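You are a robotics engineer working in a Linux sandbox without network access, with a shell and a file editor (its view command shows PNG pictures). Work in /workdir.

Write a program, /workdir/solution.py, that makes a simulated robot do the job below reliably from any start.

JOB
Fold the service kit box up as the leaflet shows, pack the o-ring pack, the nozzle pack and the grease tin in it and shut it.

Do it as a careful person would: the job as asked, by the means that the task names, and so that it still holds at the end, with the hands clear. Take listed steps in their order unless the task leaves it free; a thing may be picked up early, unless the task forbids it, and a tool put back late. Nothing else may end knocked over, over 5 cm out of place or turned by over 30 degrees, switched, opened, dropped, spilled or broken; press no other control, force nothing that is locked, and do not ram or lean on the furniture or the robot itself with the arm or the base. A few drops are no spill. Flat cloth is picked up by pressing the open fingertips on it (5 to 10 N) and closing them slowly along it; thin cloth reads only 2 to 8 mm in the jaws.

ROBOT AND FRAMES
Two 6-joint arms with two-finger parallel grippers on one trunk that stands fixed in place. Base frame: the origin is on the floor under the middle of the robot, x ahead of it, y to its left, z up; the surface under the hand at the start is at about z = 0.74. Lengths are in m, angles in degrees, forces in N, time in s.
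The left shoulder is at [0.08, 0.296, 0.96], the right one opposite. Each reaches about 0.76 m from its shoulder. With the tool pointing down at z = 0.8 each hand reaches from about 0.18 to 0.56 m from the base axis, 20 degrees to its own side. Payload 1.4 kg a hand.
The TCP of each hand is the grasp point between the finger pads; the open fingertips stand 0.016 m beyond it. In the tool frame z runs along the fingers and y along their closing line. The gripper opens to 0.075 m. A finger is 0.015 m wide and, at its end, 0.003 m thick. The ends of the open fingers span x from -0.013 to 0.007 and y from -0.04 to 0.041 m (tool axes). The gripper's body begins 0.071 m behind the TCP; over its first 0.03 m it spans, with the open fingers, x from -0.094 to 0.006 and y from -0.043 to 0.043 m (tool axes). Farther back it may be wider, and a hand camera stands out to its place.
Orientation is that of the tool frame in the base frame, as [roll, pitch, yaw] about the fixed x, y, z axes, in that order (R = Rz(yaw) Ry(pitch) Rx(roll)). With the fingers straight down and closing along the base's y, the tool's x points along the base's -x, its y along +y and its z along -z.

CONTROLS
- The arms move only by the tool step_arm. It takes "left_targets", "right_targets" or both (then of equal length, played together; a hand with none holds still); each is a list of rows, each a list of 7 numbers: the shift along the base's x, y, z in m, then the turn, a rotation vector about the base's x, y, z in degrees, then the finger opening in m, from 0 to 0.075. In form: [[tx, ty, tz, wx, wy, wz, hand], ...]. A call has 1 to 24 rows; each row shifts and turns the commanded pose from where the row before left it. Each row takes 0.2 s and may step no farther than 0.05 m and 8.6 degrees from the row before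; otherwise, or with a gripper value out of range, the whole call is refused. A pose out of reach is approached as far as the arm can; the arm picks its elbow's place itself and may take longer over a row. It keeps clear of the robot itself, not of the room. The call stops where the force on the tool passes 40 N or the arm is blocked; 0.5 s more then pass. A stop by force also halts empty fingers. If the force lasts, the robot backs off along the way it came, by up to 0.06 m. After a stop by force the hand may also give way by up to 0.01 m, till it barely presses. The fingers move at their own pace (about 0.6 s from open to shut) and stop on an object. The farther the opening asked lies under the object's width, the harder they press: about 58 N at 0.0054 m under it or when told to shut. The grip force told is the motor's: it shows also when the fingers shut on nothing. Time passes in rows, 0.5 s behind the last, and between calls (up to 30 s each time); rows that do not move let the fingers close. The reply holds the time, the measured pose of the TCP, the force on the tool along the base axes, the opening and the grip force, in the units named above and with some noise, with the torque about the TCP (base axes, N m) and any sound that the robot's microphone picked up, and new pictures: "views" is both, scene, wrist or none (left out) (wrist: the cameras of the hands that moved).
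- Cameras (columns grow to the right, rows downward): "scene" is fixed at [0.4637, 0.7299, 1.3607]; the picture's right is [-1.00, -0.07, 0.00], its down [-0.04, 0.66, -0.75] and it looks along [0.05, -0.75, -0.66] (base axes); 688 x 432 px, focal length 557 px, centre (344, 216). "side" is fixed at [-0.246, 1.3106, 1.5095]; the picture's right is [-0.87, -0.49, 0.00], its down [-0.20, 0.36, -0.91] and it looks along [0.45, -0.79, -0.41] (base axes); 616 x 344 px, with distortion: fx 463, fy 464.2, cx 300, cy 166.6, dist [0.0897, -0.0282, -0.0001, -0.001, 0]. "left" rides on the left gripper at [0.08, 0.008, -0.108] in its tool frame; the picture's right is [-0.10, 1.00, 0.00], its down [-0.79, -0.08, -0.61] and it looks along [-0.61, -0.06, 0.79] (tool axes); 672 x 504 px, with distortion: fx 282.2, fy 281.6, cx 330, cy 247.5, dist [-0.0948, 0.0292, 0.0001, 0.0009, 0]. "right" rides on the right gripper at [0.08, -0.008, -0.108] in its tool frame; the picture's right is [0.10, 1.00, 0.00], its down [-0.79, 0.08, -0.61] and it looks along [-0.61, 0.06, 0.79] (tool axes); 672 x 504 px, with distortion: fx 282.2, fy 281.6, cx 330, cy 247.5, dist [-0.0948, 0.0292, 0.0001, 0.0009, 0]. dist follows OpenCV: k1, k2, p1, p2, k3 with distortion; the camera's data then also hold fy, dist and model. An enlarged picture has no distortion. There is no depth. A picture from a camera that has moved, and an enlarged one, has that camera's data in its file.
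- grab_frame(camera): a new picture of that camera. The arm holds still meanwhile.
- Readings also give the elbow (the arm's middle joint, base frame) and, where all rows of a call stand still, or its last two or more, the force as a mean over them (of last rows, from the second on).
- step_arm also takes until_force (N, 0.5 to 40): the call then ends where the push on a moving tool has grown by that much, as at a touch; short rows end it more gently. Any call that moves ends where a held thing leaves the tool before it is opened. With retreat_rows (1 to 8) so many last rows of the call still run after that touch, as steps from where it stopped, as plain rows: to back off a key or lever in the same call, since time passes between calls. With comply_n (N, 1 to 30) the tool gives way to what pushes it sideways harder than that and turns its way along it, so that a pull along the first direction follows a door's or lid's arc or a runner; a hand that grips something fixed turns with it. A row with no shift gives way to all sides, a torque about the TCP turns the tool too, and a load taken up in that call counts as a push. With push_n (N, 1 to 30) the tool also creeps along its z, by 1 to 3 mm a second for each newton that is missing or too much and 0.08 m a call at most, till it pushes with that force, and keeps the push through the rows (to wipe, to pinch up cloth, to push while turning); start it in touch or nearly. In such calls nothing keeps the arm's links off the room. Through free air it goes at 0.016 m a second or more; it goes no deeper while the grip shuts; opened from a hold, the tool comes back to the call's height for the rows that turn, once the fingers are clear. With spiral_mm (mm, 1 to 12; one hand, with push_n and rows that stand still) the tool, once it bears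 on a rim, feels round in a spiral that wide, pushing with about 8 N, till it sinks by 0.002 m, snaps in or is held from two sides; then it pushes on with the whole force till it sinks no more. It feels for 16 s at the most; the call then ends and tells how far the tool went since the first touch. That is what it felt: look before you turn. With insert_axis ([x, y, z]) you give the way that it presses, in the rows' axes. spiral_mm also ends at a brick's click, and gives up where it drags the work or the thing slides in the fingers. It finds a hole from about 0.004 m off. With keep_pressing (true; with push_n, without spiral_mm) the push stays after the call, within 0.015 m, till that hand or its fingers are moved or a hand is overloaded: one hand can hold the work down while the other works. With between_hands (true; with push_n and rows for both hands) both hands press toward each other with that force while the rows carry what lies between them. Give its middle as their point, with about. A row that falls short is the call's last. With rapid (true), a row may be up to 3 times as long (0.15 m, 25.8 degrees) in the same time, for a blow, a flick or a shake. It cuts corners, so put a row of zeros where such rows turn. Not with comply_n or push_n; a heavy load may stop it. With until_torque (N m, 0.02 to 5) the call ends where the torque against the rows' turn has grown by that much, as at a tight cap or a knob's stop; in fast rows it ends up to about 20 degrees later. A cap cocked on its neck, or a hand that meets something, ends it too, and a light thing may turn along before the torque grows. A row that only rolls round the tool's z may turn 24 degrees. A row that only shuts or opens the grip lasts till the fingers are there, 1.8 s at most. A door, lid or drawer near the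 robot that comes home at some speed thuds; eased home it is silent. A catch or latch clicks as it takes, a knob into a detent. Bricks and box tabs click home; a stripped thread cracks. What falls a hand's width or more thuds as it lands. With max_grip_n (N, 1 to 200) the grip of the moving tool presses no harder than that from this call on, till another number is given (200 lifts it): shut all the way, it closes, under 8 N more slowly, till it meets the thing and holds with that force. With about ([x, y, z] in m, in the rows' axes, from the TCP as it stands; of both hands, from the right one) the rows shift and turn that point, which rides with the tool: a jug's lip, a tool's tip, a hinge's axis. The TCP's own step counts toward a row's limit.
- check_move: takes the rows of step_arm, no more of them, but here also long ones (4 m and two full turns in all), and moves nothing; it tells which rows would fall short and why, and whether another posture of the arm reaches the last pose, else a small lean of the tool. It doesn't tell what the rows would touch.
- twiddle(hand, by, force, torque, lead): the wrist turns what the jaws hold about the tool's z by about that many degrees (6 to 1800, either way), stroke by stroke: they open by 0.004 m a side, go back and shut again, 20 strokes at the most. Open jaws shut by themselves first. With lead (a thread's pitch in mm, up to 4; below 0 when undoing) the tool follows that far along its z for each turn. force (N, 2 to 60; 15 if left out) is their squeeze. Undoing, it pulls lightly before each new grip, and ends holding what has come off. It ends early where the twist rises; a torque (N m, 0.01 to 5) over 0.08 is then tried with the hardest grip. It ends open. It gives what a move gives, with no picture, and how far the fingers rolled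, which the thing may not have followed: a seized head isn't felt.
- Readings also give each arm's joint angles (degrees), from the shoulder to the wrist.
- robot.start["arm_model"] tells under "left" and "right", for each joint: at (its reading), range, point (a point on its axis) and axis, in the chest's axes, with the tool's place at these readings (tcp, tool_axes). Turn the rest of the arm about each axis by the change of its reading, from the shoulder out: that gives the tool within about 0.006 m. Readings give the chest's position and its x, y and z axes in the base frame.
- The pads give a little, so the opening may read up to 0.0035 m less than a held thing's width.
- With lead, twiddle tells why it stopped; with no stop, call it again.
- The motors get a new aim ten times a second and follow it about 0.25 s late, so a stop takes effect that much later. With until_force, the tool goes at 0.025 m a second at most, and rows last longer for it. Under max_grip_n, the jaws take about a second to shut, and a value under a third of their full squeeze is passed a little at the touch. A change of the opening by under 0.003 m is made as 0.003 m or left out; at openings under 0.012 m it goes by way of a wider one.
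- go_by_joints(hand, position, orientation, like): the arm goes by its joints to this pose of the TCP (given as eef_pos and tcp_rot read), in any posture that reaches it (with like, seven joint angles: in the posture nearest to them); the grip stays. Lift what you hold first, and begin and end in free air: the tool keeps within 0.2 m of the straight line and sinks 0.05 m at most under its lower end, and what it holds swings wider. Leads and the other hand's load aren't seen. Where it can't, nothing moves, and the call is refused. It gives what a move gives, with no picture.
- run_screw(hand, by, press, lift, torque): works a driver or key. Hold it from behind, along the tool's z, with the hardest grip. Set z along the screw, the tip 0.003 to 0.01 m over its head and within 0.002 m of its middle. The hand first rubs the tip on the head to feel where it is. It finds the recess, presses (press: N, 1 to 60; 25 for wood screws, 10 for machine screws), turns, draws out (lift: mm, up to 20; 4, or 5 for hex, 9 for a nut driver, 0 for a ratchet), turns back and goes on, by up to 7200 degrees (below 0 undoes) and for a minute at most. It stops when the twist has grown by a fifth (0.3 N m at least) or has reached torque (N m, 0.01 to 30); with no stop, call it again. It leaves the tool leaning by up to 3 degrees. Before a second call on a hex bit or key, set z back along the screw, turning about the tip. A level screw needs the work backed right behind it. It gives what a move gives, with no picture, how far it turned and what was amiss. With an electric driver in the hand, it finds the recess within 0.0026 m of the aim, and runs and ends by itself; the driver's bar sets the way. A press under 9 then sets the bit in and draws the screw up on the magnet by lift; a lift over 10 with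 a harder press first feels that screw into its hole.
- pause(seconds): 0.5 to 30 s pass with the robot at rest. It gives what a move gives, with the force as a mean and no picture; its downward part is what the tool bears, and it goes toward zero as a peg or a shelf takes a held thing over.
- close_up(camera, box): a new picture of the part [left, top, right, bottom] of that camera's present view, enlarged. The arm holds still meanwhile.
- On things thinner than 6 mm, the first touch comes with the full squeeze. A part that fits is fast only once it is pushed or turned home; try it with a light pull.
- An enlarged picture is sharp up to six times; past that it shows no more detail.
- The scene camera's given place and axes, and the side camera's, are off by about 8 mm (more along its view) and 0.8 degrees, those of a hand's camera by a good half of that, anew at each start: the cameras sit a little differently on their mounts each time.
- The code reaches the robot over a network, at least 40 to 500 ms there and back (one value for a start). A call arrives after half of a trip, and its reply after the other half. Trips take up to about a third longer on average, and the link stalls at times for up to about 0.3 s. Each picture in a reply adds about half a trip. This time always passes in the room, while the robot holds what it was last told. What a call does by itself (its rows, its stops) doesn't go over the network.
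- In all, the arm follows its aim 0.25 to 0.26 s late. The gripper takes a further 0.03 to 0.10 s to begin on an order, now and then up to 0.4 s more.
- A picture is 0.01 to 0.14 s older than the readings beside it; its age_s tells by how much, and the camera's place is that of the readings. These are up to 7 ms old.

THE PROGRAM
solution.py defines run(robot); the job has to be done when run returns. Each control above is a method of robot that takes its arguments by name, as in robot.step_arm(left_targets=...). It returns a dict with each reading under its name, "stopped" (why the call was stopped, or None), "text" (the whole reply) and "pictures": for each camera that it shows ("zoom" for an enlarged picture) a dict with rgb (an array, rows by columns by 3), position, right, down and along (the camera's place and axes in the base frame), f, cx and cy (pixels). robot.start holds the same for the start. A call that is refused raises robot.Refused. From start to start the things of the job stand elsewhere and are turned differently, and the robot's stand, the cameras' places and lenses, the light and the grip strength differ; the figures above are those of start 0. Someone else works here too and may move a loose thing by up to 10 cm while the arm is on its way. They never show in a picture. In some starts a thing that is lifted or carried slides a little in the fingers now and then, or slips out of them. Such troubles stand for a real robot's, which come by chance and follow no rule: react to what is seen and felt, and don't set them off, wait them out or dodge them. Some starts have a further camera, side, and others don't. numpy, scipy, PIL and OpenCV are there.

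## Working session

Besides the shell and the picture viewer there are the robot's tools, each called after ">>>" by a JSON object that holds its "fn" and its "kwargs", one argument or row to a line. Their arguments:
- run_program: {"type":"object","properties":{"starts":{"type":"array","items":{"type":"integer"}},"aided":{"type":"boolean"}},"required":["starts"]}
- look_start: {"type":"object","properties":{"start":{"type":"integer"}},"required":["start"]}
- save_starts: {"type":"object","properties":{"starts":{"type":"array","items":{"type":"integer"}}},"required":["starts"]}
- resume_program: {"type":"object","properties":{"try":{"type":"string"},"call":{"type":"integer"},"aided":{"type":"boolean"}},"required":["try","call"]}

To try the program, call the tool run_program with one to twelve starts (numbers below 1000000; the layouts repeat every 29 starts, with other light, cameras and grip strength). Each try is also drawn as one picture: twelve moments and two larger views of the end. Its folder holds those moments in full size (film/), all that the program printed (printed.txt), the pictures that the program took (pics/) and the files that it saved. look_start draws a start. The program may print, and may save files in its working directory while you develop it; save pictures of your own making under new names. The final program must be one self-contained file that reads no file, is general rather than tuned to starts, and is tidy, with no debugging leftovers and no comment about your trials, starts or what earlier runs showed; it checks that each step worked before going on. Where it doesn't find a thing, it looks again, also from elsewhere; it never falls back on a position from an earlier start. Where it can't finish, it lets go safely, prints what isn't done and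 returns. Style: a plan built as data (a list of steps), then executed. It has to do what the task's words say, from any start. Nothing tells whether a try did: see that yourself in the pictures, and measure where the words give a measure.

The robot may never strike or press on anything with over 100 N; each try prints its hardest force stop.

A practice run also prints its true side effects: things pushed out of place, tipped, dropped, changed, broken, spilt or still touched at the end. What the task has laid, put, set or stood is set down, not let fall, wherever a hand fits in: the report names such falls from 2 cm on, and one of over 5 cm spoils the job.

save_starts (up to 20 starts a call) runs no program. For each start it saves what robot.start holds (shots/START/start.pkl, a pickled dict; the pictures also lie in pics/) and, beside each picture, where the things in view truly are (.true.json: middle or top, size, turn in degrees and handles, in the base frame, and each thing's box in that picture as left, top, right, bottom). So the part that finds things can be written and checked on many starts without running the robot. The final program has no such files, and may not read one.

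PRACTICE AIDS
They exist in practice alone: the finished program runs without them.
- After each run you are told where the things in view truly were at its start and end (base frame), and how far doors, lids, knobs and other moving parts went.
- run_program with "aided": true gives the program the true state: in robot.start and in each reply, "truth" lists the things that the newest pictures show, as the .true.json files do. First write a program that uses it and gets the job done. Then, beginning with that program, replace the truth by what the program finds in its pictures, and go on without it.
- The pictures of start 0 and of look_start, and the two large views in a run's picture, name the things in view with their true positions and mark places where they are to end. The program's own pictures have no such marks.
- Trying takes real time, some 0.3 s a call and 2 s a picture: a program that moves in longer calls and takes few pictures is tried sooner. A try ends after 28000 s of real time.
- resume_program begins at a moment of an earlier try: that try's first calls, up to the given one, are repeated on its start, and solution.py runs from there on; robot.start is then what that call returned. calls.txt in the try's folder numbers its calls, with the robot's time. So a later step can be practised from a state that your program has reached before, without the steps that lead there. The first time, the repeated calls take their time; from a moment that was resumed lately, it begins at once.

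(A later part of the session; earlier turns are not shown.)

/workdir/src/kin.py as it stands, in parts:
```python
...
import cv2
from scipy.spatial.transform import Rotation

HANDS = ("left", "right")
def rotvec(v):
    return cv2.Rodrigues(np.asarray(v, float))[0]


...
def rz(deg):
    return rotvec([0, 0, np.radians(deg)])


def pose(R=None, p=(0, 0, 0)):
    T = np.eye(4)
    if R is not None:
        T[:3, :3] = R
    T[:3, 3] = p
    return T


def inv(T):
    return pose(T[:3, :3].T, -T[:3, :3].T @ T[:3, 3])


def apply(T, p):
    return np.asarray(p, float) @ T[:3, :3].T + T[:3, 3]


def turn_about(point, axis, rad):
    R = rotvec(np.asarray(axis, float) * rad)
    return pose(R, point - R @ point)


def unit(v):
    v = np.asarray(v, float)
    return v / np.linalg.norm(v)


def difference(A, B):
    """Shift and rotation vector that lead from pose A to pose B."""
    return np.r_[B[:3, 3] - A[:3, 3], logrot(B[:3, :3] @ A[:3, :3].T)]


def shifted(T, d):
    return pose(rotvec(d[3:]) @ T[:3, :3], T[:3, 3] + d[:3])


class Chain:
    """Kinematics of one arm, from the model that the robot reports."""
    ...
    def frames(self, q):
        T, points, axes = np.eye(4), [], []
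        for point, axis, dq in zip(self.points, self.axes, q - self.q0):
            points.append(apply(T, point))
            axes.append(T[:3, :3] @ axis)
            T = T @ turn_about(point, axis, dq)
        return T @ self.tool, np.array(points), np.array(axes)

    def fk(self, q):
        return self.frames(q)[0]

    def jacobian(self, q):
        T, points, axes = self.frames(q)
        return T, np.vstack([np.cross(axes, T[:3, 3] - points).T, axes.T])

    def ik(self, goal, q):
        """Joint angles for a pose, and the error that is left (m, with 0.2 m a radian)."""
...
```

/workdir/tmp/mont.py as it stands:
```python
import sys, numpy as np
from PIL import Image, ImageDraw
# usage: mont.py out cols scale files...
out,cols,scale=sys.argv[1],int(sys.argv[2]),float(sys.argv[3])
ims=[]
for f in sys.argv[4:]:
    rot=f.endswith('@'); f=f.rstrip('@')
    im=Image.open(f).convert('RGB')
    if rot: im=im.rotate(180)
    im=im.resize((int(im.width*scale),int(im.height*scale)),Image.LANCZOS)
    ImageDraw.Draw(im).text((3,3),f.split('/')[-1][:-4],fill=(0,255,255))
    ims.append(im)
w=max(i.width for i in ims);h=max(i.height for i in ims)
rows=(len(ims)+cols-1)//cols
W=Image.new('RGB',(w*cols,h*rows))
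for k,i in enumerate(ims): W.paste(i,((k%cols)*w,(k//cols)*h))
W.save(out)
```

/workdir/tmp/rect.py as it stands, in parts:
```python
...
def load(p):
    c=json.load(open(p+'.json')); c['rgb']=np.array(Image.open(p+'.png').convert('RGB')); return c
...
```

```bash
cd /workdir; cat > tmp/fr.py <<'EOF'
import sys,pickle; sys.path.insert(0,'src')
from kin import *
np.set_printoptions(precision=3,suppress=True,linewidth=200)
def rd(r,h): return pose(Rotation.from_euler('xyz',r[h+'_tcp_rot'],degrees=True).as_matrix(), r[h+'_eef_pos'])
def grav(ch,q):
    Tq,P,A=ch.frames(q)
    pts_=[(P[1]+P[2])/2,(P[2]+P[3])/2,P[4]*.5+P[5]*.5,apply(Tq,[-.044,0,-.1])]; m=[1.,.9,.6,.6]; first=[1,2,3,5]
    return np.array([sum(np.cross(p-P[j],[0,0,-9.8*mm])@A[j] for p,mm,f in zip(pts_,m,first) if j<=f) for j in range(6)])
ALL=[]
for run in ('006_start2','006_start7'):
    s,log=pickle.load(open(f'runs/{run}/log.pkl','rb'))
    for h in HANDS:
        ch=Chain(s,h); R=[]; prev=ch.q0
        for L in log:
            if L['tag'][1]==3: break
            r=L['r']; qm=ch.ik(rd(r,h),prev)[0]; qc=ch.ik(L['cmd'][h],qm)[0]
            R.append(np.c_[np.degrees(qc-qm),np.degrees(qm-prev),grav(ch,qm),np.full(6,L['tag'][0]!='tri')]); prev=qm
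        R=np.array(R)
        print(run,h)
        for j in range(6):
            m=np.abs(R[:,j,1])>.22; e,d,g,rn=R[m,j].T; sg=np.sign(d)
            A=np.c_[sg,sg*np.abs(g),np.ones(len(g)),g,sg*rn] if j in(1,2) else np.c_[sg,np.ones(len(g)),sg*rn]
            x=np.linalg.lstsq(A,e,rcond=None)[0]; print('  ',j,m.sum(),x,(e-A@x).std().round(3),'g',g.min().round(2),g.max().round(2))
EOF
python3 tmp/fr.py
```

```text
006_start2 left
   0 108 [ 0.413 -0.041 -0.141] 0.126 g 0.0 0.0
   1 82 [ 0.788  0.126 -0.2   -0.018 -0.309] 0.387 g 5.01 9.74
   2 117 [ 1.247 -0.075 -0.436  0.073 -0.173] 0.324 g 3.52 4.54
   3 123 [ 1.04   0.013 -0.061] 0.327 g 0.01 0.59
   4 109 [ 1.291 -0.048 -0.087] 0.238 g -0.06 0.02
   5 118 [ 1.044 -0.037  0.009] 0.172 g -0.0 0.0
006_start2 right
   0 96 [ 0.473 -0.037 -0.133] 0.108 g 0.0 0.0
   1 84 [ 0.41   0.173  0.099 -0.051 -0.135] 0.234 g 5.05 9.73
   2 107 [ 0.669  0.117 -0.799  0.148 -0.118] 0.278 g 3.53 4.52
   3 120 [ 1.038  0.024 -0.043] 0.311 g 0.01 0.59
   4 117 [ 1.114 -0.055 -0.001] 0.168 g -0.06 0.02
   5 130 [0.956 0.005 0.012] 0.182 g -0.0 0.0
006_start7 left
   0 100 [ 0.467 -0.001 -0.121] 0.128 g 0.0 0.0
   1 85 [ 0.376  0.169  0.112 -0.059 -0.109] 0.202 g 4.99 9.75
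   2 112 [ 1.336 -0.09  -0.774  0.161 -0.061] 0.323 g 3.51 4.54
   3 125 [ 1.003  0.032 -0.06 ] 0.305 g 0.01 0.59
   4 117 [ 1.086 -0.067 -0.025] 0.2 g -0.06 0.02
   5 135 [ 0.925  0.023 -0.005] 0.193 g -0.0 0.0
006_start7 right
   0 102 [ 0.44   0.028 -0.111] 0.123 g 0.0 0.0
   1 84 [ 0.503  0.143 -0.041 -0.032 -0.147] 0.369 g 5.0 9.74
   2 120 [ 0.934  0.008 -0.58   0.123 -0.186] 0.252 g 3.52 4.54
   3 114 [ 1.192 -0.019 -0.055] 0.307 g 0.02 0.59
   4 121 [ 0.959 -0.028 -0.066] 0.208 g -0.06 0.02
   5 137 [ 0.855 -0.003  0.085] 0.168 g -0.0 0.0
```

```bash
cd /workdir; cat > src/card.py <<'EOF'


# ---------------------------------------------------------------- the card
# Box frame: origin on the table under the middle of the floor, x from the front wall to the
# lid, y to the left, z up. Outlines are those of the flat blank, in mm.

TABLE = 0.74
CARD = 0.003


def mirrored(points):
    return [(x, -y) for x, y in points[::-1]]


def both_halves(points):
    return points + mirrored(points)


def card_panels():
    """name: (parent, a point of the hinge, hinge axis, outline clockwise from above)."""
    panels = {
        "floor": (None, None, None, both_halves([(-69.1, 86.5), (69.1, 86.5)])),
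        "front wall": ("floor", (-69.1, 0), (0, 1), both_halves([(-114.8, 87.9), (-69.1, 87.9)])),
        "wall top": ("front wall", (-114, 0), (0, 1), both_halves([(-120.9, 83.9), (-114, 83.9)])),
        "inner wall": ("wall top", (-120.9, 0), (0, 1), both_halves(
            [(-163.8, 31.3), (-166.8, 32.8), (-166.8, 63.7), (-163.8, 65.2), (-163.8, 80.9), (-120.9, 83.9)])),
        "back wall": ("floor", (69.1, 0), (0, -1), both_halves([(69.1, 86.7), (114.9, 86.7)])),
        "lid": ("back wall", (114, 0), (0, -1), both_halves([(114, 83), (243.6, 83)])),
        "tuck": ("lid", (242.6, 0), (0, -1), both_halves([(242.6, 77.9), (280.4, 65.8)])),
    }
    for hand, s in zip(HANDS, (1, -1)):
        for name, parent, point, axis, outline in (
                ("side", "floor", (0, 86.5), (s, 0), [(-66.3, 86.5), (-66.3, 131.8), (66.3, 131.8), (66.3, 86.5)]),
                ("front ear", hand + " side", (-65.7, 110), (0, 1),
                 [(-65.7, 89.8), (-124.3, 89.8), (-124.3, 119.7), (-104.1, 129.8), (-65.7, 129.8)]),
                ("back ear", hand + " side", (65.7, 110), (0, -1),
                 [(65.7, 129.8), (98.7, 129.9), (119.1, 119.8), (119.1, 89.8), (65.7, 89.8)]),
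                ("wing", "lid", (178, 82), (s, 0),
                 [(121, 82), (122.4, 89.8), (129.8, 99.9), (144.2, 110.4), (161.7, 119.4), (222.5, 119.4), (237, 82)])):
            panels[f"{hand} {name}"] = (parent, (point[0], s * point[1]), axis, outline if s > 0 else mirrored(outline))
    return panels


PANELS = card_panels()
HINGES = [name for name in PANELS if name != "floor"]
SLOT = [(-60, 29.4), (-60, 65.2), (-64.5, 65.2), (-64.5, 29.4)]


def hinge_line(name):
    _, point, axis, _ = PANELS[name]
    return np.array([point[0] / 1000, point[1] / 1000, CARD / 2]), np.array([axis[0], axis[1], 0.])


class Box:
    """Where the card lies and how far each of its creases is bent (degrees)."""

    def __init__(self, T, angles=None):
        self.T = T
        self.angles = dict.fromkeys(HINGES, 0.) | (angles or {})

    def bent(self, angles):
        return Box(self.T, self.angles | angles)

    def frames(self):
        """For each panel, the pose that takes points of the flat blank to the base frame."""
        F = {"floor": self.T}
        for name in HINGES:
            F[name] = F[PANELS[name][0]] @ turn_about(*hinge_line(name), np.radians(self.angles[name]))
        return F

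    def at(self, x, y, z, panel="floor"):
        """A point given in mm on the flat blank, carried along by a panel."""
        return apply(self.T if panel == "floor" else self.frames()[panel], np.array([x, y, z]) / 1000)
EOF
cat > src/vision.py <<'EOF'


# ---------------------------------------------------------------- seeing the card

class View:
    """A picture with its camera."""

    def __init__(self, picture, T=None):
        self.rgb = picture["rgb"]
        self.f = np.array([picture["f"], picture.get("fy", picture["f"])])
        self.c = np.array([picture["cx"], picture["cy"]])
        self.dist = np.array(picture.get("dist", np.zeros(5)), float)
        axes = np.array([picture["right"], picture["down"], picture["along"]]).T
        self.told = pose(Rotation.from_matrix(axes).as_matrix(), picture["position"])
        self.T = self.told if T is None else T
        self.size = np.array(self.rgb.shape[1::-1])
        self.white = cv2.GaussianBlur(self.rgb.min(2).astype(np.float32) / 255, (0, 0), .6)
        self.hidden = np.zeros(self.rgb.shape[:2], np.uint8)

    def project(self, points, T=None):
        """Pixels of points; those behind the camera land far outside the picture."""
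        p = apply(inv(self.T if T is None else T), points)
        x = p[..., :2] / np.maximum(p[..., 2:], 1e-3)
        r2 = np.minimum((x ** 2).sum(-1, keepdims=True), 3)
        k1, k2, p1, p2, _ = self.dist
        skew = 2 * x[..., :1] * x[..., 1:] * [p1, p2] + (r2 + 2 * x ** 2) * [p2, p1]
        return (x * (1 + k1 * r2 + k2 * r2 ** 2) + skew) * self.f + self.c - .5

    def rays(self, pixels):
        K = np.array([[self.f[0], 0, self.c[0] - .5], [0, self.f[1], self.c[1] - .5], [0, 0, 1]])
        x = cv2.undistortPointsIter(np.asarray(pixels, float).reshape(-1, 1, 2), K, self.dist, None, None,
                                    (cv2.TERM_CRITERIA_COUNT, 20, 0))[:, 0]
        return np.c_[x, np.ones(len(x))] @ self.T[:3, :3].T

    def on_level(self, pixels, z):
        d = self.rays(pixels)
        return self.T[:3, 3] + d * ((z - self.T[2, 3]) / np.minimum(d[:, 2:], -1e-3))

    def sample(self, image, pixels):
        p = np.asarray(pixels, np.float32)
        return map_coordinates(image, [p[..., 1], p[..., 0]], order=1, mode="nearest")

    def shows(self, pixels, margin=2):
        inside = ((pixels >= margin) & (pixels < self.size - 1 - margin)).all(-1)
        u = np.clip(np.round(pixels), 0, self.size - 1).astype(int)
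        return inside & (self.hidden[u[..., 1], u[..., 0]] == 0)
EOF
cat > src/motion.py <<'EOF'


# ---------------------------------------------------------------- moving the arms

DOWN = np.diag([-1., 1., -1.])
TIP = np.array([0, 0, .016])
OPEN = 0.075


def read_pose(reply, hand):
    R = Rotation.from_euler("xyz", reply[hand + "_tcp_rot"], degrees=True).as_matrix()
    return pose(R, reply[hand + "_eef_pos"])


class Unreachable(Exception):
    pass


class Arm:
    """One arm: its readings, their calibration, and the lead that its soft joints need."""

    FRICTION = np.radians([.43, .45, 1., 1.05, 1.1, .95])
    FRICTION_PER_LOAD = np.radians([0, .16, 0, 0, 0, 0])
    SAG = np.radians([0, -.25, -.15, 0, 0, 0])
    STIFFNESS = np.array([80., 80, 80, 10, 10, 10])
    BACKLASH = np.radians([.13, .1, .04, .06, .07, .08])

    def __init__(self, start, hand):
        self.hand = hand
        self.chain = Chain(start, hand)
        self.q = self.chain.q0
        self.side = np.zeros(6)
        self.bias = np.zeros(6)
        self.aim = read_pose(start, hand)
        self.grip = start[hand + "_opening"]
        self.read(start)
        self.told_mount = inv(self.aim) @ View(start["pictures"][hand]).told
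        self.mount = self.told_mount
        self.offsets = np.zeros(6)
        self.base = np.eye(4)
        self.flange = np.eye(4)

    def read(self, reply):
        q = self.chain.ik(read_pose(reply, self.hand), self.q)[0]
        self.moved, self.q = q - self.q, q
        self.opening = reply[self.hand + "_opening"]
        self.force = np.array(reply[self.hand + "_contact_force"])

    def true_pose(self, q, side=0):
        return self.base @ self.chain.fk(q + self.offsets - side * self.BACKLASH) @ self.flange

    @property
    def T(self):
        return self.true_pose(self.q, self.side)

    @property
    def camera(self):
        return self.T @ self.mount

    def joints_for(self, T, q, margin=4):
        q, error = self.chain.ik(inv(self.base) @ T @ inv(self.flange), q + self.offsets)
        q = q - self.offsets
        room = np.degrees(np.minimum(q - self.chain.limits[:, 0], self.chain.limits[:, 1] - q))
        if error > 3e-4 or room.min() < margin:
            raise Unreachable(f"{self.hand} hand at {T[:3, 3].round(3)}, joints {np.degrees(q).round()}")
        return q

    def shoulder_load(self, q):
        T, P, A = self.chain.frames(q)
        masses = zip((1, .9, .6, .6), ((P[1] + P[2]) / 2, (P[2] + P[3]) / 2, (P[4] + P[5]) / 2, apply(T, [-.044, 0, -.1])))
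        return abs(sum(np.cross(p - P[1], [0, 0, -9.8 * m]) @ A[1] for m, p in masses))

    def lead(self, q, side):
        return side * (self.FRICTION + self.FRICTION_PER_LOAD * self.shoulder_load(q)) + self.SAG + self.bias

    def aims_along(self, poses, push=None):
        """The commanded poses that make the tool follow these true poses, and the last sides."""
        q, side, aims = self.q, self.side.copy(), []
        turned = q - side * self.BACKLASH
        for T in poses:
            q = self.joints_for(T, q)
            step = q - turned
            side = np.where(step * side > 0, side, np.where(np.abs(step) > np.radians(.06), np.sign(step), side))
            turned = np.where(step * side > 0, q, turned)
            extra = 0
            if push is not None:
                extra = self.chain.jacobian(q)[1][:3].T @ push / self.STIFFNESS
                side = np.where(np.abs(extra) > np.radians(.15), np.sign(extra), side)
            aims.append(self.chain.fk(q + side * self.BACKLASH + self.lead(q, side) + extra))
        return aims, side


def between(A, B, n):
    """Poses from A to B, the fingertips going straight."""
    tip = pose(None, TIP)
    d = difference(A @ tip, B @ tip)
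    return [shifted(A @ tip, d * k / n) @ inv(tip) for k in range(1, n + 1)]


class Rig:
    """Both arms and the calls to the robot."""

    def __init__(self, robot):
        self.robot = robot
        self.reply = robot.start
        self.arms = {hand: Arm(robot.start, hand) for hand in HANDS}

    def take(self, reply):
        self.reply = reply
        for arm in self.arms.values():
            arm.read(reply)
        return reply

    def move(self, paths, speed=.1, grips=None, push=None, **options):
        """Take hands through lists of true poses (of equal length), together."""
        grips, push = grips or {}, push or {}
        dense = {hand: [] for hand in paths}
        last = {hand: self.arms[hand].T for hand in paths}
        for poses in zip(*paths.values()):
            steps = [difference(last[hand], T) for hand, T in zip(paths, poses)]
            length = max(max(np.linalg.norm(d[:3]), .12 * np.linalg.norm(d[3:]), speed * .2 * np.linalg.norm(d[3:]) / .11) for d in steps)
            n = max(1, int(np.ceil(length / (speed * .2))))
            for hand, T in zip(paths, poses):
                dense[hand] += between(last[hand], T, n)
                last[hand] = T
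        aims, sides = {}, {}
        for hand in paths:
            aims[hand], sides[hand] = self.arms[hand].aims_along(dense[hand], push.get(hand))
        rows = {hand: [] for hand in paths}
        for goals in zip(*aims.values()):
            steps = [difference(self.arms[hand].aim, T) for hand, T in zip(paths, goals)]
            n = int(max(max(np.linalg.norm(d[:3]) / .048, np.degrees(np.linalg.norm(d[3:])) / 8.4) for d in steps)) + 1
            for hand, T, d in zip(paths, goals, steps):
                arm = self.arms[hand]
                arm.aim, arm.grip = T, grips.get(hand, arm.grip)
                rows[hand] += [[*map(float, d[:3] / n), *map(float, np.degrees(d[3:] / n)), float(arm.grip)]] * n
        count = len(next(iter(rows.values())))
        for k in range(0, count, 24):
            self.take(self.robot.step_arm(**{hand + "_targets": rows[hand][k:k + 24] for hand in rows}, **options))
        for hand in paths:
            self.arms[hand].side = sides[hand]
        return self.reply

    def reach(self, goals, speed=.1, grips=None, within=.001, tries=4):
        """Go to poses in free air and correct what the joints' friction leaves."""
        self.move({hand: [T] for hand, T in goals.items()}, speed, grips)
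        for _ in range(tries):
            off = {hand: [T] for hand, T in goals.items()
                   if np.linalg.norm(apply(self.arms[hand].T, TIP) - apply(T, TIP)) > within}
            if not off:
                break
            self.move(off, speed)

    def grip(self, grips, **options):
        for hand, opening in grips.items():
            self.arms[hand].grip = opening
        rows = {hand + "_targets": [[0, 0, 0, 0, 0, 0, float(opening)]] * 2 for hand, opening in grips.items()}
        return self.take(self.robot.step_arm(**rows, **options))
EOF
sed -i 's/^from scipy.spatial.transform import Rotation/from scipy.ndimage import map_coordinates\nfrom scipy.optimize import least_squares\nfrom scipy.spatial.transform import Rotation/' src/kin.py
cat > exp/e3.py <<'EOF'
import pickle
np.set_printoptions(precision=1,suppress=True,linewidth=200)
def run(robot):
    rig=Rig(robot); L=rig.arms['left']
    rig.move({'right':[pose(DOWN,[.28,-.4,.98])]})
    rng=np.random.default_rng(1); log=[]
    for k in range(14):
        T=pose(rotvec(np.radians([rng.uniform(-25,25),rng.uniform(-25,5),0]))@rz(rng.uniform(-60,30))@DOWN,[rng.uniform(.3,.48),rng.uniform(0,.2),rng.uniform(.82,.88)])
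        errs=[]
        for i in range(5):
            rig.move({'left':[T]},speed=.1 if k%2 else .04)
            e=apply(L.T,TIP)-apply(T,TIP); errs.append(np.linalg.norm(e)*1000)
            log.append((k,i,L.q.copy(),L.joints_for(T,L.q),L.side.copy(),L.chain.ik(L.aim,L.q)[0]))
        print(np.array(errs), np.degrees(log[-5][2]-log[-5][3]).round(2).tolist())
    # slow creep test
    for k in range(40):
        q=L.chain.ik(L.aim,L.q)[0]+np.radians(.1)*L.side; T=L.chain.fk(q); d=difference(L.aim,T); L.aim=T
        rig.take(robot.step_arm(left_targets=[[*d[:3],*np.degrees(d[3:]),.075]])); log.append((99,k,L.q.copy(),q,L.side.copy(),q))
    pickle.dump(log,open('log.pkl','wb'))
    # finger pictures
    sc=View(robot.start['pictures']['scene']); c=sc.T[:3,3]; p=np.array([.45,.21,.85]); v=unit(p-c)
    ex=unit(np.cross([0,0,1],v)); z=np.cross(v,ex); z*=-np.sign(z[2]); ex=ex*-np.sign(ex[0])
    R=np.c_[ex,np.cross(z,ex),z]
    shots=[]
    for roll,op in ((0,0),(-45,.03),(-90,.075),(-90,0.),(45,.03)):
        T=pose(R@rz(-roll),p)
        try: rig.reach({'left':T},grips={'left':op})
        except Unreachable as e: print(e); continue
        u=sc.project(apply(L.T,[-.02,0,-.04])); 
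        r=robot.close_up(camera='scene',box=[int(u[0]-96),int(u[1]-60),int(u[0]+96),int(u[1]+60)])
        shots.append((L.T,L.opening,r['pictures']['zoom']))
        if roll==-90: robot.close_up(camera='left',box=[230,170,430,320])
    pickle.dump(shots,open('shots.pkl','wb'))
EOF
cat > build.sh <<'EOF'
#!/bin/bash
cd /workdir; cat src/kin.py src/card.py src/vision.py src/motion.py $(ls src/track.py 2>/dev/null) "$@" > solution.py; python3 -m py_compile solution.py
EOF
chmod +x build.sh; ./build.sh exp/e3.py
```

```text
(no output)
```

>>> {"fn": "run_program", "kwargs": {
  "starts": [0]
}}

```text
start 0: the program crashed; ended at 1 s after 1 calls; force stops 0; side effects: none; picture: runs/007_start0/film.png
truly, at the start (base frame, m): service kit box middle [0.447, 0.113, 0.741], turned -86.0 degrees; o-ring pack middle [0.536, 0.325, 0.749], turned 83.0 degrees; service kit box inside top [0.449, 0.113, 0.743], turned -86.0 degrees; nozzle pack middle [0.589, -0.139, 0.749], turned 167.0 degrees; grease tin middle [0.381, -0.104, 0.749], turned 69.0 degrees; adjusting knob middle [0.505, -0.47, 0.853], turned -90.0 degrees; service kit box left front ear middle [0.345, 0.215, 0.741], turned to -0.0 degrees (shut 90.0, open 0.0); service kit box left side middle [0.439, 0.222, 0.741], turned to 0.0 degrees (shut 90.0, open 0.0); service kit box wall top middle [0.33, 0.104, 0.741], turned to -0.0 degrees (shut 90.0, open 0.0); service kit box inner wall middle [0.305, 0.102, 0.741], turned to 0.0 degrees (shut 90.0, open 0.0); service kit box front wall middle [0.356, 0.106, 0.741], turned to -0.0 degrees (shut 90.0, open 0.0); scrap dish middle [0.385, -0.62, 0.752], turned -90.0 degrees; service kit box left back ear middle [0.53, 0.229, 0.741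], turned to 0.0 degrees (shut 90.0, open 0.0); service kit box right front ear middle [0.362, -0.003, 0.741], turned to -0.0 degrees (shut 90.0, open 0.0); service kit box back wall middle [0.539, 0.12, 0.741], turned to -0.0 degrees (shut 90.0, open 0.0); new piston middle [0.545, -0.605, 0.79], turned -90.0 degrees
truly, at the end (base frame, m): service kit box middle [0.447, 0.113, 0.741], turned -86.0 degrees; o-ring pack middle [0.536, 0.325, 0.749], turned 83.0 degrees; service kit box inside top [0.449, 0.113, 0.743], turned -86.0 degrees; nozzle pack middle [0.589, -0.139, 0.749], turned 167.0 degrees; grease tin middle [0.381, -0.104, 0.749], turned 69.0 degrees; service kit box left front ear middle [0.345, 0.215, 0.741], turned to -0.0 degrees (shut 90.0, open 0.0); adjusting knob middle [0.505, -0.47, 0.853], turned -90.0 degrees; service kit box left side middle [0.439, 0.222, 0.741], turned to 0.0 degrees (shut 90.0, open 0.0); service kit box wall top middle [0.33, 0.104, 0.741], turned to -0.0 degrees (shut 90.0, open 0.0); service kit box inner wall middle [0.305, 0.102, 0.741], turned to 0.0 degrees (shut 90.0, open 0.0); service kit box front wall middle [0.356, 0.106, 0.741], turned to -0.0 degrees (shut 90.0, open 0.0); scrap dish middle [0.385, -0.62, 0.752], turned -90.0 degrees; service kit box left back ear middle [0.53, 0.229, 0.741], turned to 0.0 degrees (shut 90.0, open 0.0); service kit box right front ear middle [0.362, -0.003, 0.741], turned to -0.0 degrees (shut 90.0, open 0.0); service kit box back wall middle [0.539, 0.12, 0.741], turned to -0.0 degrees (shut 90.0, open 0.0); service kit box right side middle [0.456, 0.004, 0.741], turned to 0.0 degrees (shut 90.0, open 0.0)
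truly, parts that move: service kit box left front ear turns from 90 (shut) to 0 (open) degrees: -0 at the start, -0 to -0 on the way, -0 at the end; service kit box left side turns from 90 (shut) to 0 (open) degrees: 0 at the start, 0 to 0 on the way, 0 at the end; service kit box wall top turns from 90 (shut) to 0 (open) degrees: -0 at the start, -0 to -0 on the way, -0 at the end; service kit box inner wall turns from 90 (shut) to 0 (open) degrees: 0 at the start, 0 to 0 on the way, 0 at the end; service kit box front wall turns from 90 (shut) to 0 (open) degrees: -0 at the start, -0 to -0 on the way, -0 at the end; service kit box left back ear turns from 90 (shut) to 0 (open) degrees: 0 at the start, 0 to 0 on the way, 0 at the end; service kit box right front ear turns from 90 (shut) to 0 (open) degrees: -0 at the start, -0 to -0 on the way, -0 at the end; service kit box back wall turns from 90 (shut) to 0 (open) degrees: -0 at the start, -0 to -0 on the way, -0 at the end
Traceback (most recent call last):
  File "solution.py", line 396, in run
    rig.move({'left':[T]},speed=.1 if k%2 else .04)
    ~~~~~~~~^^^^^^^^^^^^^^^^^^^^^^^^^^^^^^^^^^^^^^^
  File "solution.py", line 355, in move
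    aims[hand], sides[hand] = self.arms[hand].aims_along(dense[hand], push.get(hand))
                              ~~~~~~~~~~~~~~~~~~~~~~~~~~^^^^^^^^^^^^^^^^^^^^^^^^^^^^^
  File "solution.py", line 308, in aims_along
    q = self.joints_for(T, q)
  File "solution.py", line 292, in joints_for
    raise Unreachable(f"{self.hand} hand at {T[:3, 3].round(3)}, joints {np.degrees(q).round()}")
<run_path>.Unreachable: left hand at [0.5 0.1 0.9], joints [ 30.  66.  31.  86.  89. -13.]
```

```bash
cd /workdir; d=$(ls -d runs/* | tail -1); python3 -c "
import pickle,numpy as np
np.set_printoptions(precision=2,suppress=True,linewidth=220)
log=pickle.load(open('$d/log.pkl','rb'))
Q=np.degrees([l[2]*l[4] for l in log if l[0]==99]); print(np.diff(Q,axis=0).T)
"; python3 tmp/mont.py tmp/a.png 3 0.8 $(ls $d/pics/*zoom.png)
```

```text
Traceback (most recent call last):
  File "<string>", line 4, in <module>
    log=pickle.load(open('runs/007_start0/log.pkl','rb'))
                    ~~~~^^^^^^^^^^^^^^^^^^^^^^^^^^^^^^^^
FileNotFoundError: [Errno 2] No such file or directory: 'runs/007_start0/log.pkl'
ls: cannot access 'runs/007_start0/pics/*zoom.png': No such file or directory
Traceback (most recent call last):
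  File "/workdir/tmp/mont.py", line 13, in <module>
    w=max(i.width for i in ims);h=max(i.height for i in ims)
ValueError: max() iterable argument is empty
```

View /workdir/tmp/a.png

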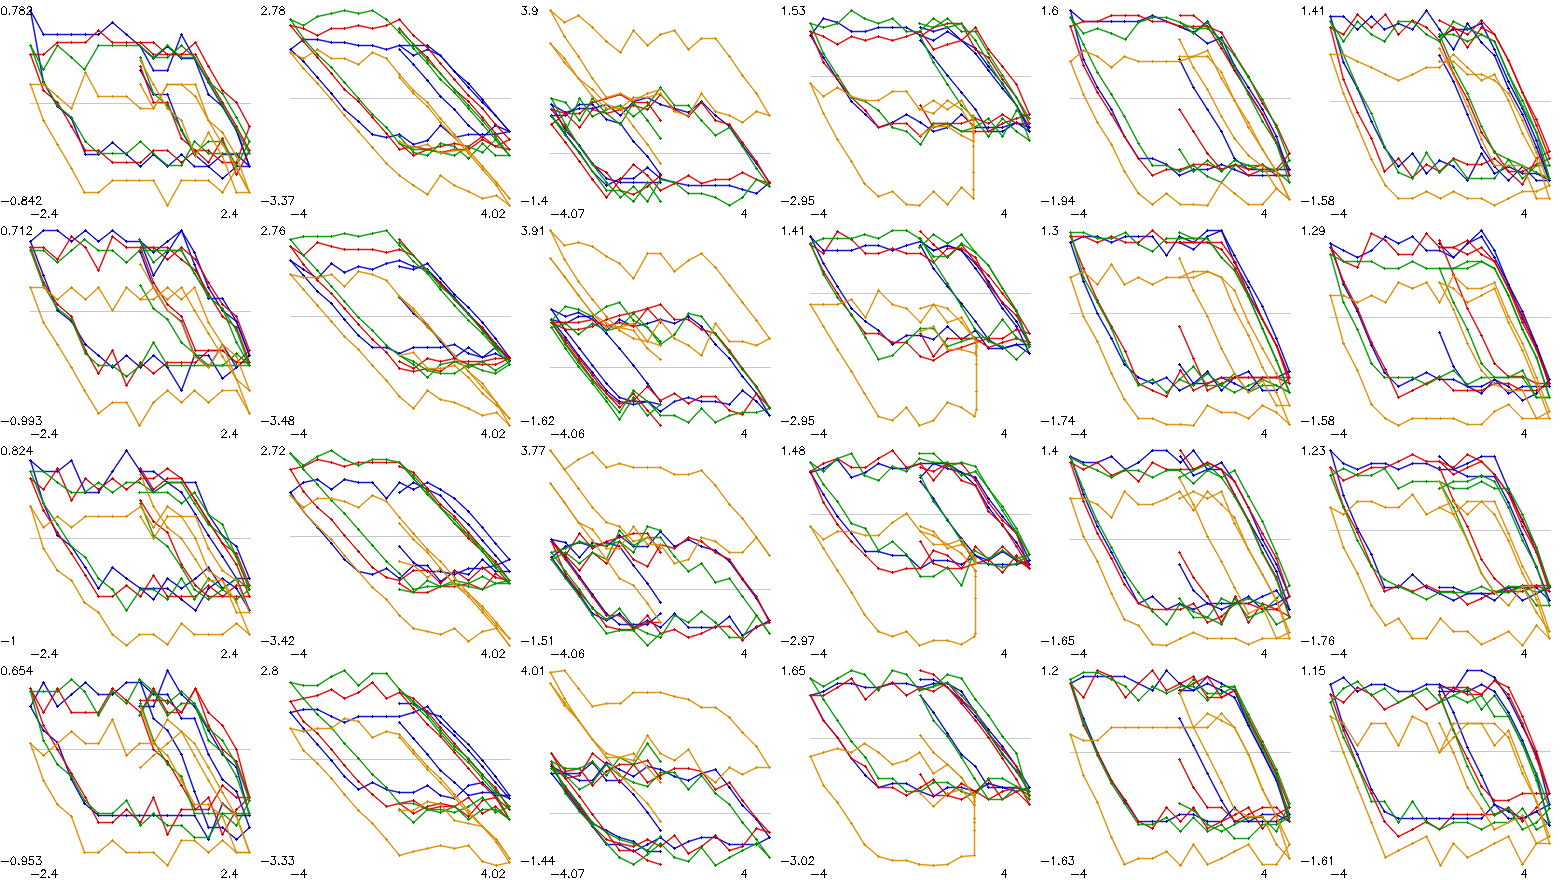

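>>> {"fn": "run_program", "kwargs": {
  "starts": [0]
}}

```text
start 0: the program ran to its end; ended at 141 s after 136 calls; force stops 0; side effects: none; picture: runs/008_start0/film.png
truly, at the start (base frame, m): service kit box middle [0.447, 0.113, 0.741], turned -86.0 degrees; o-ring pack middle [0.536, 0.325, 0.749], turned 83.0 degrees; service kit box inside top [0.449, 0.113, 0.743], turned -86.0 degrees; nozzle pack middle [0.589, -0.139, 0.749], turned 167.0 degrees; grease tin middle [0.381, -0.104, 0.749], turned 69.0 degrees; adjusting knob middle [0.505, -0.47, 0.853], turned -90.0 degrees; service kit box left front ear middle [0.345, 0.215, 0.741], turned to -0.0 degrees (shut 90.0, open 0.0); service kit box left side middle [0.439, 0.222, 0.741], turned to 0.0 degrees (shut 90.0, open 0.0); service kit box wall top middle [0.33, 0.104, 0.741], turned to -0.0 degrees (shut 90.0, open 0.0); service kit box inner wall middle [0.305, 0.102, 0.741], turned to 0.0 degrees (shut 90.0, open 0.0); service kit box front wall middle [0.356, 0.106, 0.741], turned to -0.0 degrees (shut 90.0, open 0.0); scrap dish middle [0.385, -0.62, 0.752], turned -90.0 degrees; service kit box left back ear middle [0.53, 0.229, 0.741], turned to 0.0 degrees (shut 90.0, open 0.0); service kit box right front ear middle [0.362, -0.003, 0.741], turned to -0.0 degrees (shut 90.0, open 0.0); service kit box back wall middle [0.539, 0.12, 0.741], turned to -0.0 degrees (shut 90.0, open 0.0); new piston middle [0.545, -0.605, 0.79], turned -90.0 degrees
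truly, at the end (base frame, m): service kit box middle [0.447, 0.113, 0.741], turned -86.0 degrees; o-ring pack middle [0.536, 0.325, 0.749], turned 83.0 degrees; service kit box inside top [0.449, 0.113, 0.743], turned -86.0 degrees; nozzle pack middle [0.589, -0.139, 0.749], turned 167.0 degrees; grease tin middle [0.381, -0.104, 0.749], turned 69.0 degrees; service kit box left side middle [0.439, 0.222, 0.741], turned to 0.0 degrees (shut 90.0, open 0.0); service kit box left back ear middle [0.53, 0.229, 0.741], turned to 0.0 degrees (shut 90.0, open 0.0); service kit box left front ear middle [0.345, 0.215, 0.741], turned to -0.0 degrees (shut 90.0, open 0.0); service kit box back wall middle [0.539, 0.12, 0.741], turned to -0.0 degrees (shut 90.0, open 0.0); service kit box front wall middle [0.356, 0.106, 0.741], turned to -0.0 degrees (shut 90.0, open 0.0); service kit box wall top middle [0.33, 0.104, 0.741], turned to -0.0 degrees (shut 90.0, open 0.0); service kit box left lid wing middle [0.62, 0.226, 0.741], turned to 0.0 degrees (shut 90.0, open 0.0); service kit box inner wall middle [0.305, 0.102, 0.741], turned to 0.0 degrees (shut 90.0, open 0.0); service kit box lid middle [0.625, 0.127, 0.741], turned to -0.0 degrees (shut 90.0, open 0.0); service kit box right side middle [0.456, 0.004, 0.741], turned to 0.0 degrees (shut 90.0, open 0.0); service kit box right back ear middle [0.547, 0.012, 0.741], turned to 0.0 degrees (shut 90.0, open 0.0)
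truly, parts that move: service kit box left front ear turns from 90 (shut) to 0 (open) degrees: -0 at the start, -0 to -0 on the way, -0 at the end; service kit box left side turns from 90 (shut) to 0 (open) degrees: 0 at the start, 0 to 0 on the way, 0 at the end; service kit box wall top turns from 90 (shut) to 0 (open) degrees: -0 at the start, -0 to -0 on the way, -0 at the end; service kit box inner wall turns from 90 (shut) to 0 (open) degrees: 0 at the start, 0 to 0 on the way, 0 at the end; service kit box front wall turns from 90 (shut) to 0 (open) degrees: -0 at the start, -0 to -0 on the way, -0 at the end; service kit box left back ear turns from 90 (shut) to 0 (open) degrees: 0 at the start, 0 to 0 on the way, 0 at the end; service kit box right front ear turns from 90 (shut) to 0 (open) degrees: -0 at the start, -0 to -0 on the way, -0 at the end; service kit box back wall turns from 90 (shut) to 0 (open) degrees: -0 at the start, -0 to -0 on the way, -0 at the end
[5.8 0.6 1.1 1.6 0.8] [-0.07, -0.04, 0.67, 0.26, -0.56, -0.65]
[0.9 0.1 0.6 0.6 1.4] [-0.13, 0.02, 0.18, -0.27, 0.17, 0.06]
[5.4 2.3 0.7 0.8 1.2] [-0.18, -0.63, 0.27, 0.96, 0.2, -0.83]
[5.  2.7 2.7 2.8 2.1] [0.13, -0.15, -0.01, -0.48, -0.32, 0.52]
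[2.9 1.1 0.4 1.8 2.8] [-0.19, 0.08, 0.12, 0.27, 0.21, -0.02]
[5.3 0.5 1.6 3.  0.6] [0.11, 0.15, -0.13, -1.05, -0.6, -0.8]
[4.2 1.3 1.9 1.9 1.5] [-0.25, 0.41, -0.41, -0.38, 0.33, -0.2]
[4.9 1.6 0.7 0.7 0.9] [-0.13, 0.01, -0.49, 1.81, 0.36, -0.34]
[2.3 3.1 1.7 0.5 0.8] [-0.21, 0.1, -0.21, 0.65, -0.26, 0.07]
[6.4 1.1 1.4 1.6 2.8] [0.23, -0.02, -0.14, -1.22, 0.18, -0.15]
[1.6 1.  1.5 1.3 1.2] [-0.16, -0.28, 0.46, -0.32, -0.15, -0.16]
[4.2 1.3 1.  0.9 0.9] [-0.25, 0.44, -0.31, -0.46, 0.5, -0.05]
[2.6 4.5 2.  1.8 0.4] [-0.13, -0.12, 0.11, 0.24, -0.42, -0.82]
[3.3 0.3 0.6 0.8 0.8] [0.05, 0.39, -0.76, 0.28, -0.05, 0.66]
[4.1 1.9 1.5 1.4 1.9] [-0.24, -0.15, -0.21, -0.21, 0.32, 0.17]
[4.  1.4 0.5 0.3 0.6] [0.12, 0.26, -0.45, -0.51, -0.42, -1.17]
left hand at [0.5 0.2 0.8], joints [ 26.  64.  49.  88. 130.  32.]
left hand at [0.4 0.2 0.8], joints [ 30.  63.  54.  86. 126.  -4.]
left hand at [0.4 0.2 0.9], joints [ 31.  62.  59.  84. 128. -34.]
```

```bash
cd /workdir; d=$(ls -d runs/* | tail -1); python3 -c "
import pickle,numpy as np
np.set_printoptions(precision=2,suppress=True,linewidth=220)
log=pickle.load(open('$d/log.pkl','rb'))
Q=np.degrees([l[2]*l[4] for l in log if l[0]==99]); print((np.diff(Q,axis=0).T*100).round().astype(int))
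"; python3 tmp/mont.py tmp/a.png 3 0.8 $(ls $d/pics/*zoom.png)
```

```text
[[  8   5   9  27   1   2   3  -2  17   9  36  -3   3   6   3   6   8   9  30   9   1  24   3  12  14   4   1   1  19  37  -2  14   5  15   9   2  11  26   1]
 [ -3   3  20  16  10   3  -5  35  19  -2  16   3  -1   2  70  -2  14   0  41  -7   0  22  -4   8  45  22   0  -8  10   3   1   3   2  10  51   1   9  10   6]
 [ -8  10  15  37   2   3  -8  23  41  -3  10   0   3   1  52  -4  26   2  24 -10  -3  43  -4   4  45  18  -3 -10  20  -1  -1   1   2  14  38  -6  17  27   4]
 [  8   9  11  13  -2   8 -13  51  25  -1   1  -2   8   0  43  -4  31  -2  10 -13  -3  29  -1   5  44  32  -3 -10  28  -4  -1  -1   2   6  18  -1  15  15  10]
 [ 28   1   1  21   2  22   6  -7  15  14  21   0  29   0   5   0  15   8  28   1   0  21   8  21   3   1   0   1  28  28   0  28  14   0  16   7   7  21   1]
 [ -3   6   3  -3  20   4  -6  64  10  -2   0   3  11   4  56  -7  12  10  -3  10  -1   3  16   5  44  21  -1  18   8  -3   2   0   3   5  44  -3  -1   9  31]]
```

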